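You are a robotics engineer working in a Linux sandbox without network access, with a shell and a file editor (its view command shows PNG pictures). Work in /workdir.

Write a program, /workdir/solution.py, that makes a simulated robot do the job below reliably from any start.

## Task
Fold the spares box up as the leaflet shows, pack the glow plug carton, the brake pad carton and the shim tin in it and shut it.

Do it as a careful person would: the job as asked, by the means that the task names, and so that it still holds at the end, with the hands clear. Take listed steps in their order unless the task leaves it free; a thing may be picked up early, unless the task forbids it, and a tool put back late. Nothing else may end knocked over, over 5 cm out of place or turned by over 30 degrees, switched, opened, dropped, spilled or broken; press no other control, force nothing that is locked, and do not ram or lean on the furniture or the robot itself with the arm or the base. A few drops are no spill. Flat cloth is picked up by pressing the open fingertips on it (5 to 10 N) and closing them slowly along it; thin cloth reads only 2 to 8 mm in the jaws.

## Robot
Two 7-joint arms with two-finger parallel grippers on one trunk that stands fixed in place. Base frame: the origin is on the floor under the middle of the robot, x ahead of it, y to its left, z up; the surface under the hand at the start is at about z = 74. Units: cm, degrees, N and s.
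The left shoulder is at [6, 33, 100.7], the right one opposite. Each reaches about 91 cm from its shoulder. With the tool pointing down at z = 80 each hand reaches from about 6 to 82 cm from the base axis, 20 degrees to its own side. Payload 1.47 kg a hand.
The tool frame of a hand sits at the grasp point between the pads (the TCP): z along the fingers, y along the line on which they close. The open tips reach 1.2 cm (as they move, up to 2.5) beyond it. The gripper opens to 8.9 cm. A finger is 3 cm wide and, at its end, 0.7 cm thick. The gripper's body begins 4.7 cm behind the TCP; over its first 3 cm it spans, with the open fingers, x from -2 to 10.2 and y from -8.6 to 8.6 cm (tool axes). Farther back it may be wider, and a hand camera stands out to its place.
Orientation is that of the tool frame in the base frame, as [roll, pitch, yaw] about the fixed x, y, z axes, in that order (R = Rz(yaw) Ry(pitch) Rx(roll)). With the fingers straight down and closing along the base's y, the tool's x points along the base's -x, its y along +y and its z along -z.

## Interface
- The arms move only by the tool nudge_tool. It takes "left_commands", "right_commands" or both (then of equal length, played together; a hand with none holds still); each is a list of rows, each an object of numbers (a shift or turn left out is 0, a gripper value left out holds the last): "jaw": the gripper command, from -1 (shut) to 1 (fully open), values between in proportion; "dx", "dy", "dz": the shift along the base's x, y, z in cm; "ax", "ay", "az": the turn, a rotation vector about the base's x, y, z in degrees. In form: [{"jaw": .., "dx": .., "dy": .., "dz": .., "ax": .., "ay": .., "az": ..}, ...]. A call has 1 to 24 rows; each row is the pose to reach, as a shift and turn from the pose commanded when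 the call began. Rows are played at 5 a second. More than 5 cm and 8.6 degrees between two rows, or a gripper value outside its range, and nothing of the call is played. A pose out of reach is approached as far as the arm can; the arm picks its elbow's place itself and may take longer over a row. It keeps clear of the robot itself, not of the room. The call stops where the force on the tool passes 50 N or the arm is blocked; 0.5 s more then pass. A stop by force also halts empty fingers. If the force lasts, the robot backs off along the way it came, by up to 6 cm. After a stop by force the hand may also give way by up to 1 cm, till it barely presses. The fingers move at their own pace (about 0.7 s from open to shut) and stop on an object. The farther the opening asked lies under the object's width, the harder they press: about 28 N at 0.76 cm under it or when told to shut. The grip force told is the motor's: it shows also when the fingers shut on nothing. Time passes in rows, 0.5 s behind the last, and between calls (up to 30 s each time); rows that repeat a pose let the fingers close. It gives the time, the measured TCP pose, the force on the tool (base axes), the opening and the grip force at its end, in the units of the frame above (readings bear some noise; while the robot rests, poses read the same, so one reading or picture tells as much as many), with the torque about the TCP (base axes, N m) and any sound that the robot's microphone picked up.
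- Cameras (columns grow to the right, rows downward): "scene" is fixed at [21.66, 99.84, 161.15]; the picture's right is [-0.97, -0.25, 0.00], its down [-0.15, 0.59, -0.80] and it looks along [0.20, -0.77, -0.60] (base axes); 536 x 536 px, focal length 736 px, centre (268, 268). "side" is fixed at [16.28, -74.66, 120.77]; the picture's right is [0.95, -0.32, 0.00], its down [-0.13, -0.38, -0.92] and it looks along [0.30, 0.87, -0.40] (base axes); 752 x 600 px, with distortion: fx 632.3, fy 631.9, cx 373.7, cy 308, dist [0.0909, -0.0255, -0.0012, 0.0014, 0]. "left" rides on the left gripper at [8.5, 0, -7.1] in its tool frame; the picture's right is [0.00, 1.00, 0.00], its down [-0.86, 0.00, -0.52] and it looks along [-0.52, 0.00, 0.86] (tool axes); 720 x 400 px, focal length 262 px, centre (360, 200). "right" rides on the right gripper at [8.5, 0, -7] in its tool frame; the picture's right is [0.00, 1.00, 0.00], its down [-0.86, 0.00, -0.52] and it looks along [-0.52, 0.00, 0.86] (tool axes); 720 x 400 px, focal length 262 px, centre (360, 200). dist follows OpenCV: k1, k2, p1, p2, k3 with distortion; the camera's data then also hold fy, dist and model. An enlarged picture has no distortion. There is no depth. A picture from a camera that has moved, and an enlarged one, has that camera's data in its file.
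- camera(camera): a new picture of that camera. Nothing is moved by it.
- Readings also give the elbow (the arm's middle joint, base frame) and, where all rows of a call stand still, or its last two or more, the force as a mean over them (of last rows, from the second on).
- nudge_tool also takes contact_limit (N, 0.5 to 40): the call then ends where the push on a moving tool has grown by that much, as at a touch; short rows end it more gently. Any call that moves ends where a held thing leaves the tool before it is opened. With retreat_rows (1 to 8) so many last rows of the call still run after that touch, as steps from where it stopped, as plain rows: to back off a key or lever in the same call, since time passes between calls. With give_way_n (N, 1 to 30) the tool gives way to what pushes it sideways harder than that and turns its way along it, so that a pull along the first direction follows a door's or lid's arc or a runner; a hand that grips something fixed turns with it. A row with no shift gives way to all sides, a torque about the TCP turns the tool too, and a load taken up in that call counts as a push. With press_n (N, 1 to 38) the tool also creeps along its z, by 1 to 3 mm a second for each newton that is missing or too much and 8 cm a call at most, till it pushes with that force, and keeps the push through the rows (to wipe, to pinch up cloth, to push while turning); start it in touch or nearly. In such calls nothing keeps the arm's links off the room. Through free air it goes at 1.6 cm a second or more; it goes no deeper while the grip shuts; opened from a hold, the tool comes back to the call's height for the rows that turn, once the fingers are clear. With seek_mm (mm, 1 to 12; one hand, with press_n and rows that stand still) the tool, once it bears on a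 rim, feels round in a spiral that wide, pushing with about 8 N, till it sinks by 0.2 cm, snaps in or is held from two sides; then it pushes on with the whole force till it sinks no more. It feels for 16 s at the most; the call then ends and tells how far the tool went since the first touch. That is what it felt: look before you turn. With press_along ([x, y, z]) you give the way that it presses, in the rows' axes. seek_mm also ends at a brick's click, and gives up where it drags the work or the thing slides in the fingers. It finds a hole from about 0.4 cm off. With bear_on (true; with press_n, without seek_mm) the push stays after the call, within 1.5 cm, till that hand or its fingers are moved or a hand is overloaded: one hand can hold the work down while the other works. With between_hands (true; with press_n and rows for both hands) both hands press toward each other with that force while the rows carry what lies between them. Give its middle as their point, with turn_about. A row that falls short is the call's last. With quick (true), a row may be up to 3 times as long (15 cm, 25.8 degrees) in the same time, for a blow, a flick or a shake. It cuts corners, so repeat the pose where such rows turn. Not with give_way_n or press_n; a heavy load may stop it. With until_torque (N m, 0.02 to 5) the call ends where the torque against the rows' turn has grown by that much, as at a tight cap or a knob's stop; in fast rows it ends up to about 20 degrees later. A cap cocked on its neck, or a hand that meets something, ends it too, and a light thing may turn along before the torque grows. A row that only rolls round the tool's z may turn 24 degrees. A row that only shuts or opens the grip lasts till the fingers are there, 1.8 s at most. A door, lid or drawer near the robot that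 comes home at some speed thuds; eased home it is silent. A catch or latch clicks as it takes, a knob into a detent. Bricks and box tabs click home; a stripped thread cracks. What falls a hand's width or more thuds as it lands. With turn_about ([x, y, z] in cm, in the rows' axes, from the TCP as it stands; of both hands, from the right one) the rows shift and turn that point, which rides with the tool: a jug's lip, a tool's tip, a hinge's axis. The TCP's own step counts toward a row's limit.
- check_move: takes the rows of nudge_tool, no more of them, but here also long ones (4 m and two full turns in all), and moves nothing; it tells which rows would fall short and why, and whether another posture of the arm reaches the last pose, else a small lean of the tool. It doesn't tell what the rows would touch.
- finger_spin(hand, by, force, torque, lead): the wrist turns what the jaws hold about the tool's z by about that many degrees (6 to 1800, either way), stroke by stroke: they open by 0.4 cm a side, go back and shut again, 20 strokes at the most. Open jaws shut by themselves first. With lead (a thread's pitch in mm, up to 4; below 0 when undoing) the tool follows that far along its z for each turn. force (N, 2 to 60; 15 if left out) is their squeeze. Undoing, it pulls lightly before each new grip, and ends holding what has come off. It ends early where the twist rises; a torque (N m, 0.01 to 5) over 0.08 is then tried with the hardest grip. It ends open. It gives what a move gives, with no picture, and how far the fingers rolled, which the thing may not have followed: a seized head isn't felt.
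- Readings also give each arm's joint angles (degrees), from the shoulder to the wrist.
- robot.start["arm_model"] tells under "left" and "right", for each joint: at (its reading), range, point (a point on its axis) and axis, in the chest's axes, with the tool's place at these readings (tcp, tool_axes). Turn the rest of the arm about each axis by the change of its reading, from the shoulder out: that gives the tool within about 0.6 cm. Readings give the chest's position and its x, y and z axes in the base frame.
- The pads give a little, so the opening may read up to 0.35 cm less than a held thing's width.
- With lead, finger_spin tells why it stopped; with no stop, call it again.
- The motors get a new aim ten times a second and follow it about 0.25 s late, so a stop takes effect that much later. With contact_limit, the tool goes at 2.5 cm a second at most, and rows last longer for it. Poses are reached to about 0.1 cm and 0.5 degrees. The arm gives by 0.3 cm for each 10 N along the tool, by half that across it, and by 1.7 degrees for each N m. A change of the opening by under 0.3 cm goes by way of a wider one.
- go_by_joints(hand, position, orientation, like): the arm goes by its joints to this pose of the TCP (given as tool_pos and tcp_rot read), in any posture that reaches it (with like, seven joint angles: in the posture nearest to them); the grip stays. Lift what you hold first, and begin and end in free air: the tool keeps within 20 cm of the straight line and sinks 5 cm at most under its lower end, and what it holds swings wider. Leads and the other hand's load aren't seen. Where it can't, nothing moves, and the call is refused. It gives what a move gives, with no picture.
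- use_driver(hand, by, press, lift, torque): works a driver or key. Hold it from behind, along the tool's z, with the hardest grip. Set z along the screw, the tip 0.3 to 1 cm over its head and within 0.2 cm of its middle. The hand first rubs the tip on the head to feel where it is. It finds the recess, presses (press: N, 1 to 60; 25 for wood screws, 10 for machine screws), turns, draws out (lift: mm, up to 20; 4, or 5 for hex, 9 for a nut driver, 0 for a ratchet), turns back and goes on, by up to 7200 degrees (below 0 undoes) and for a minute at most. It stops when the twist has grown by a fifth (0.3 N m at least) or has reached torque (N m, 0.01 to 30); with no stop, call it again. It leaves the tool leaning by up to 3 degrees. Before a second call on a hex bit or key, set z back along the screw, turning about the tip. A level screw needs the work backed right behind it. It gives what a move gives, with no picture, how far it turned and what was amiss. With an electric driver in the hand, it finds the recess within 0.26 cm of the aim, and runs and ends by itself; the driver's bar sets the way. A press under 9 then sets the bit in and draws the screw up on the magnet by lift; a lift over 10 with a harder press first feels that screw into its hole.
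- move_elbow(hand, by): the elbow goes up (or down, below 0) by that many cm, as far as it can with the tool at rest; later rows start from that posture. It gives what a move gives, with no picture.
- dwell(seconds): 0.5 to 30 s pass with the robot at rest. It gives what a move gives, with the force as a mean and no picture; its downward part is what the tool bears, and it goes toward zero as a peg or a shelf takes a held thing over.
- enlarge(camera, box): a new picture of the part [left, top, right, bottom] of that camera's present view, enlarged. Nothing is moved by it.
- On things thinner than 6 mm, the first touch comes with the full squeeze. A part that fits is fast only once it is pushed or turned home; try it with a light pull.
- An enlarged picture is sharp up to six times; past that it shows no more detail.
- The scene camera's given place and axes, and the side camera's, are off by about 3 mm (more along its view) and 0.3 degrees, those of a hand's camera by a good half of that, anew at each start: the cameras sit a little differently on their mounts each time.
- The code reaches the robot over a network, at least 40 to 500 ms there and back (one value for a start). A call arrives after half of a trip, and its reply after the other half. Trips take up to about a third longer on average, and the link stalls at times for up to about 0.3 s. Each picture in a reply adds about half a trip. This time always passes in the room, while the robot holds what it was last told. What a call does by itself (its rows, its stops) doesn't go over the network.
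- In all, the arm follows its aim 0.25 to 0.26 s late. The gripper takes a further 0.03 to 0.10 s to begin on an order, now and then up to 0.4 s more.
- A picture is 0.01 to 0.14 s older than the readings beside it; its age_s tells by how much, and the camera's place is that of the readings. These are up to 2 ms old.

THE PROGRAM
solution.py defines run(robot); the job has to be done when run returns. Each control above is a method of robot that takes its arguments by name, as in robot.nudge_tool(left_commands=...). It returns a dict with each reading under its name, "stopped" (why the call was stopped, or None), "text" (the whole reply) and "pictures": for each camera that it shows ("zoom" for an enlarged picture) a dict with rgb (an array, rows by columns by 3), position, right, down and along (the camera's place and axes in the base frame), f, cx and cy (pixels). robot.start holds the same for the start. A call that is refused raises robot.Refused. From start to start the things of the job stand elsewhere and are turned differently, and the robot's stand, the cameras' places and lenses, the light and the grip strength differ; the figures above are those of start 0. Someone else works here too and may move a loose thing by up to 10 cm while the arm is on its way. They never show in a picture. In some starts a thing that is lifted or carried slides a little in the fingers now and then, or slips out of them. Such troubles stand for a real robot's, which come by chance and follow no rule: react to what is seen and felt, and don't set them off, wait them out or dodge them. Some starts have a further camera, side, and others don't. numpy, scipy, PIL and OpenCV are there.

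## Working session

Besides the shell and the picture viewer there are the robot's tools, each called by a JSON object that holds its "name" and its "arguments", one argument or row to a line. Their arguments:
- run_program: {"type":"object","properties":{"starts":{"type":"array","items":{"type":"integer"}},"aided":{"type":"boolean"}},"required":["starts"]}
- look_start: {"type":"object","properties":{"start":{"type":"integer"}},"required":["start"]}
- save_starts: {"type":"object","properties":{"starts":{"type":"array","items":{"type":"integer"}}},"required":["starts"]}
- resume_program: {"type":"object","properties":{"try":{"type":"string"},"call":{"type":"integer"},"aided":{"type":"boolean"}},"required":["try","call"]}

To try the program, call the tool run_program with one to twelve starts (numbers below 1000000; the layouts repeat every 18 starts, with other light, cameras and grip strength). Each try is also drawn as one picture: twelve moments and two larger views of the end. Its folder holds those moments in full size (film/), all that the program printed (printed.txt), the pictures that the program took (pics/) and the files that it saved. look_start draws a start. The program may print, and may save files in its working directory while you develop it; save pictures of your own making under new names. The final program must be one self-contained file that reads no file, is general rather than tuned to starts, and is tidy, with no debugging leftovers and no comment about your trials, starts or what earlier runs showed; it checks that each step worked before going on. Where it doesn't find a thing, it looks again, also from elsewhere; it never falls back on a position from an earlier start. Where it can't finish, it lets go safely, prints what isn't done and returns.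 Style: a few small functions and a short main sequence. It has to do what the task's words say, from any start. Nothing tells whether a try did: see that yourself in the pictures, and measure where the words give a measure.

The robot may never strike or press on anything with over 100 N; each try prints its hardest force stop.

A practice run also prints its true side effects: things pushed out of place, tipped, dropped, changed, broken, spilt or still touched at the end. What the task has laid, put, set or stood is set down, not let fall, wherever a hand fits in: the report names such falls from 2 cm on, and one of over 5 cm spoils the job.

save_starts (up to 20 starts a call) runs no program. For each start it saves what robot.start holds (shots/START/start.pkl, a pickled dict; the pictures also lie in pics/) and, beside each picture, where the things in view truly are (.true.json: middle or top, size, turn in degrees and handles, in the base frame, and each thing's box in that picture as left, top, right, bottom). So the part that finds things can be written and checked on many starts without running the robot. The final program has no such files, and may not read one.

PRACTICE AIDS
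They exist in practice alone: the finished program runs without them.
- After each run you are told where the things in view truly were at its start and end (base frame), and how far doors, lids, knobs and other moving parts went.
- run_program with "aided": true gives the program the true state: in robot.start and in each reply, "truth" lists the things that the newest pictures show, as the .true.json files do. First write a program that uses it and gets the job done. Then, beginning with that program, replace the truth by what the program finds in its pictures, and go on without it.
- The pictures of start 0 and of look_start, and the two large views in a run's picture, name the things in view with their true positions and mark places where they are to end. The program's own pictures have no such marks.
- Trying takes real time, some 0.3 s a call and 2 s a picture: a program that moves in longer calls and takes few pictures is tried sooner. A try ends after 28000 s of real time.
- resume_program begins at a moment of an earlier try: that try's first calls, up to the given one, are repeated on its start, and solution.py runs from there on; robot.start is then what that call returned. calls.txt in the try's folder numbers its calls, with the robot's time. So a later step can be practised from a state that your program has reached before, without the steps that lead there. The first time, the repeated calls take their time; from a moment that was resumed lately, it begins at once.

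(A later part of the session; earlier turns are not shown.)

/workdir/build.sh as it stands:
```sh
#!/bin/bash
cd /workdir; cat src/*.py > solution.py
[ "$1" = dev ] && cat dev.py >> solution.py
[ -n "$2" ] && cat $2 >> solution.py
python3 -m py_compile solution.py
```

{"name": "resume_program", "arguments": {
  "try": "049_start13",
  "call": 327,
  "aided": true
}}

```text
start 13: the program ran to its end; ended at 668 s after 14 calls; force stops 1, the hardest at 74 N; side effects: none; picture: runs/052_start13/film.png
truly, at the start (base frame, cm): spares box middle [45.2, -3.0, 74.1], turned -60.0 degrees; glow plug carton middle [41.8, 18.2, 74.9], turned -18.0 degrees; spares box inside top [45.3, -2.9, 74.3], turned -60.0 degrees; brake pad carton middle [56.2, 20.7, 74.9], turned 12.0 degrees; shim tin middle [44.5, -24.3, 74.9], turned 170.0 degrees; spares box left back ear middle [48.4, 10.1, 74.1], turned to 0.0 degrees (shut 90.0, open 0.0); spares box left lid wing middle [56.8, 13.8, 74.1], turned to 0.0 degrees (shut 90.0, open 0.0); spares box left side middle [40.3, 5.5, 74.1], turned to 0.0 degrees (shut 90.0, open 0.0); spares box right front ear middle [41.8, -16.3, 74.1], turned to -0.0 degrees (shut 90.0, open 0.0); spares box back wall middle [53.3, 1.6, 74.1], turned to -0.0 degrees (shut 90.0, open 0.0); spares box lid middle [60.9, 6.0, 74.1], turned to 0.0 degrees (shut 90.0, open 0.0); spares box right side middle [50.1, -11.5, 74.1], turned to 0.0 degrees (shut 90.0, open 0.0); spares box front wall middle [37.1, -7.7, 74.1], turned to -0.0 degrees (shut 90.0, open 0.0); spares box wall top middle [34.9, -8.9, 74.1], turned to -0.0 degrees (shut 90.0, open 0.0); spares box inner wall middle [32.8, -10.1, 74.1], turned to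 0.0 degrees (shut 90.0, open 0.0); spares box left front ear middle [32.1, 0.7, 74.1], turned to -0.0 degrees (shut 90.0, open 0.0)
truly, at the end (base frame, cm): spares box middle [44.0, -4.5, 74.1], turned -90.0 degrees; glow plug carton middle [42.0, -7.2, 75.2], turned 5.0 degrees; spares box inside top [44.1, -4.5, 74.3], turned -90.0 degrees; brake pad carton middle [42.3, 0.7, 75.2], turned 1.0 degrees; shim tin middle [44.5, -24.3, 74.9], turned 170.0 degrees; spares box left lid wing middle [62.3, 4.4, 74.2], turned to 1.3 degrees (shut 90.0, open 0.0); spares box left back ear middle [50.8, 0.8, 76.3], turned to 89.2 degrees (shut 90.0, open 0.0); spares box right lid wing middle [62.4, -13.2, 74.2], turned to 1.1 degrees (shut 90.0, open 0.0); spares box lid middle [62.1, -4.4, 74.2], turned to 0.0 degrees (shut 90.0, open 0.0); spares box right back ear middle [50.9, -9.7, 76.3], turned to 88.5 degrees (shut 90.0, open 0.0); spares box left side middle [43.9, 3.2, 76.3], turned to 89.0 degrees (shut 90.0, open 0.0); spares box back wall middle [53.3, -4.4, 74.1], turned to 0.0 degrees (shut 90.0, open 0.0); spares box lid flap middle [70.4, -4.4, 74.2], turned to -0.0 degrees (shut 90.0, open 0.0); spares box right side middle [44.0, -12.2, 76.3], turned to 89.0 degrees (shut 90.0, open 0.0); spares box wall top middle [37.1, -4.5, 78.5], turned to 86.7 degrees (shut 90.0, open 0.0); box leaflet middle [89.8, -2.5, 87.3], turned -100.0 degrees
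truly, parts that move: spares box left back ear turns from 90 (shut) to 0 (open) degrees: 0 at the start, 0 to 89.6 on the way, 89.2 at the end; spares box left lid wing turns from 90 (shut) to 0 (open) degrees: 0 at the start, 0 to 1.4 on the way, 1.3 at the end; spares box left side turns from 90 (shut) to 0 (open) degrees: 0 at the start, 0 to 91.8 on the way, 89 at the end; spares box right front ear turns from 90 (shut) to 0 (open) degrees: -0 at the start, -0 to 92.8 on the way, 89.5 at the end; spares box back wall turns from 90 (shut) to 0 (open) degrees: -0 at the start, -0.7 to 1.5 on the way, 0 at the end; spares box lid turns from 90 (shut) to 0 (open) degrees: 0 at the start, -0.5 to 0 on the way, 0 at the end; spares box right side turns from 90 (shut) to 0 (open) degrees: 0 at the start, 0 to 91.3 on the way, 89 at the end; spares box front wall turns from 90 (shut) to 0 (open) degrees: -0 at the start, -0 to 90.7 on the way, 89.3 at the end
*a,**k)
                                                                                                     ~^^^^^^^^
  File "solution.py", line 977, in crease_wings
    arms.travel({h: at(h, box.state[h + " wing"], 5, 7) for h in HANDS}, over=22)
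    ~~~~~~~~~~~^^^^^^^^^^^^^^^^^^^^^^^^^^^^^^^^^^^^^^^^^^^^^^^^^^^^^^^^^^^^^^^^^^
  File "solution.py", line 459, in travel
    self.play(route(max((0, 4, 8, 12, 16), key=room)))
    ~~~~~~~~~^^^^^^^^^^^^^^^^^^^^^^^^^^^^^^^^^^^^^^^^^
  File "solution.py", line 1382, in play_
    return _play(s,ways,step,*a,**k)
  File "solution.py", line 418, in play
    raise Failed(stopped or "a place is out of reach")
<run_path>.Failed: a place is out of reach

END real 31s LS=89 RS=89 RF=90 LB=89 RB=88 FW=89 WT=87 IW=92
```

```bash
cd /workdir; sed -n '1,3p;240,250p;322,330p' runs/049_start13/calls.txt | cut -c1-160; wc -l runs/049_start13/calls.txt; cut -c1-200 runs/052_start13/log.txt | head -30; cat runs/052_start13/calls.txt | tail -16 | cut -c1-200
```

```text
1 3.9 s go_by_joints
2 7.6 s go_by_joints
3 15.4 s nudge_tool
240 466.8 s nudge_tool
241 468.7 s nudge_tool
242 470.9 s nudge_tool
243 471.8 s nudge_tool
244 473.6 s nudge_tool
245 473.6 s camera
246 473.8 s camera
247 474.7 s nudge_tool
248 477.5 s nudge_tool
249 477.5 s camera
250 477.7 s camera
322 634.5 s nudge_tool
323 635.5 s nudge_tool
324 637.2 s nudge_tool
325 640.2 s nudge_tool
326 640.3 s camera
327 640.4 s camera
328 644.5 s nudge_tool
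329 646.7 s nudge_tool
330 652.2 s nudge_tool
381 runs/049_start13/calls.txt
== lower_lid [] call 0 t=0
1 lower_lid l(12.0,16.8,14.0)w2.97 r(12.4,-17.0,16.5)w2.95   
2 lower_lid l(17.8,7.5,10.4) r(18.2,-7.4,12.9)   
3 lower_lid l(4.6,7.4,12.6) r(4.8,-7.5,15.2)   
4 lower_lid l(2.8,7.2,11.6) r(3.1,-7.4,14.1)   
7 lower_lid l(-1.5,5.9,7.7) r(-1.1,-6.1,10.3)   
8 lower_lid l(-1.5,6.8,7.7) r(-1.2,-6.8,10.3)   
9 lower_lid l(0.3,9.8,11.3) r(0.6,-9.9,14.0)   
10 shut l(4.1,10.4,26.4)w8.84 r(4.3,-10.3,29.1)w8.86   
11 shut l(4.1,10.4,26.4) r(4.4,-10.3,29.1)   
13 LOOK1 err(-0.18,0.10,-0.1) BW=-2/0 LID=2/0 LW=3/1 RW=5/1 FL=2/-0 agree [0.98, 1.0] 0.6s
== crease_wings [] call 13 t=665.0
14 crease_wings l(15.6,11.8,23.2)w6.64 r(15.9,-11.9,26.0)w6.63   FAR89  right hand out of reach, approached as far as the arm can: row 9 (row 9: the arm is stretched; short by 0.4 cm and 2.0 degrees) 
*a,**k)
                                                                                                     ~^^^^^^^^
  File "solution.py", line 977, in crease_wings
    arms.travel({h: at(h, box.state[h + " wing"], 5, 7) for h in HANDS}, over=22)
    ~~~~~~~~~~~^^^^^^^^^^^^^^^^^^^^^^^^^^^^^^^^^^^^^^^^^^^^^^^^^^^^^^^^^^^^^^^^^^
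  File "solution.py", line 459, in travel
    self.play(route(max((0, 4, 8, 12, 16), key=room)))
    ~~~~~~~~~^^^^^^^^^^^^^^^^^^^^^^^^^^^^^^^^^^^^^^^^^
  File "solution.py", line 1382, in play_
    return _play(s,ways,step,*a,**k)
  File "solution.py", line 418, in play
    raise Failed(stopped or "a place is out of reach")
<run_path>.Failed: a place is out of reach

END real 31s LS=89 RS=89 RF=90 LB=89 RB=88 FW=89 WT=87 IW=92
326 639.6 s camera
327 639.7 s camera
328 643.4 s nudge_tool
329 645.5 s nudge_tool
330 650.4 s nudge_tool
331 651.6 s nudge_tool
332 651.6 s camera
333 651.8 s camera
334 656.7 s nudge_tool
335 657.7 s nudge_tool
336 659.2 s nudge_tool
337 664.2 s nudge_tool
338 665.0 s nudge_tool
339 665.0 s camera
340 665.2 s camera
341 668.4 s nudge_tool
```

View /workdir/runs/052_start13/film.png

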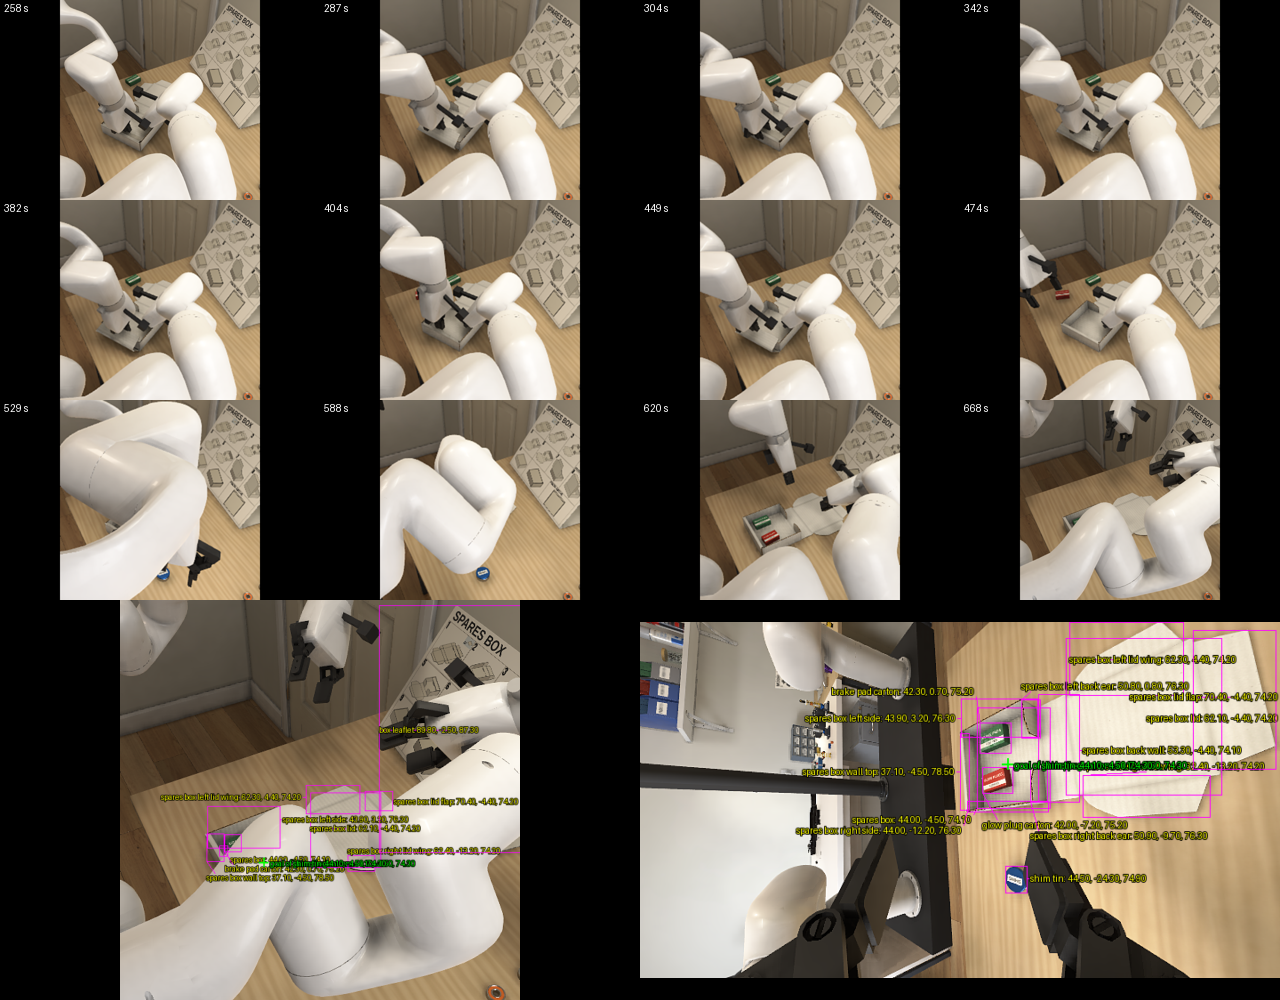

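```bash
cd /workdir; ./build.sh dev; cp -r src tmp/src_053
```

```text
(no output)
```

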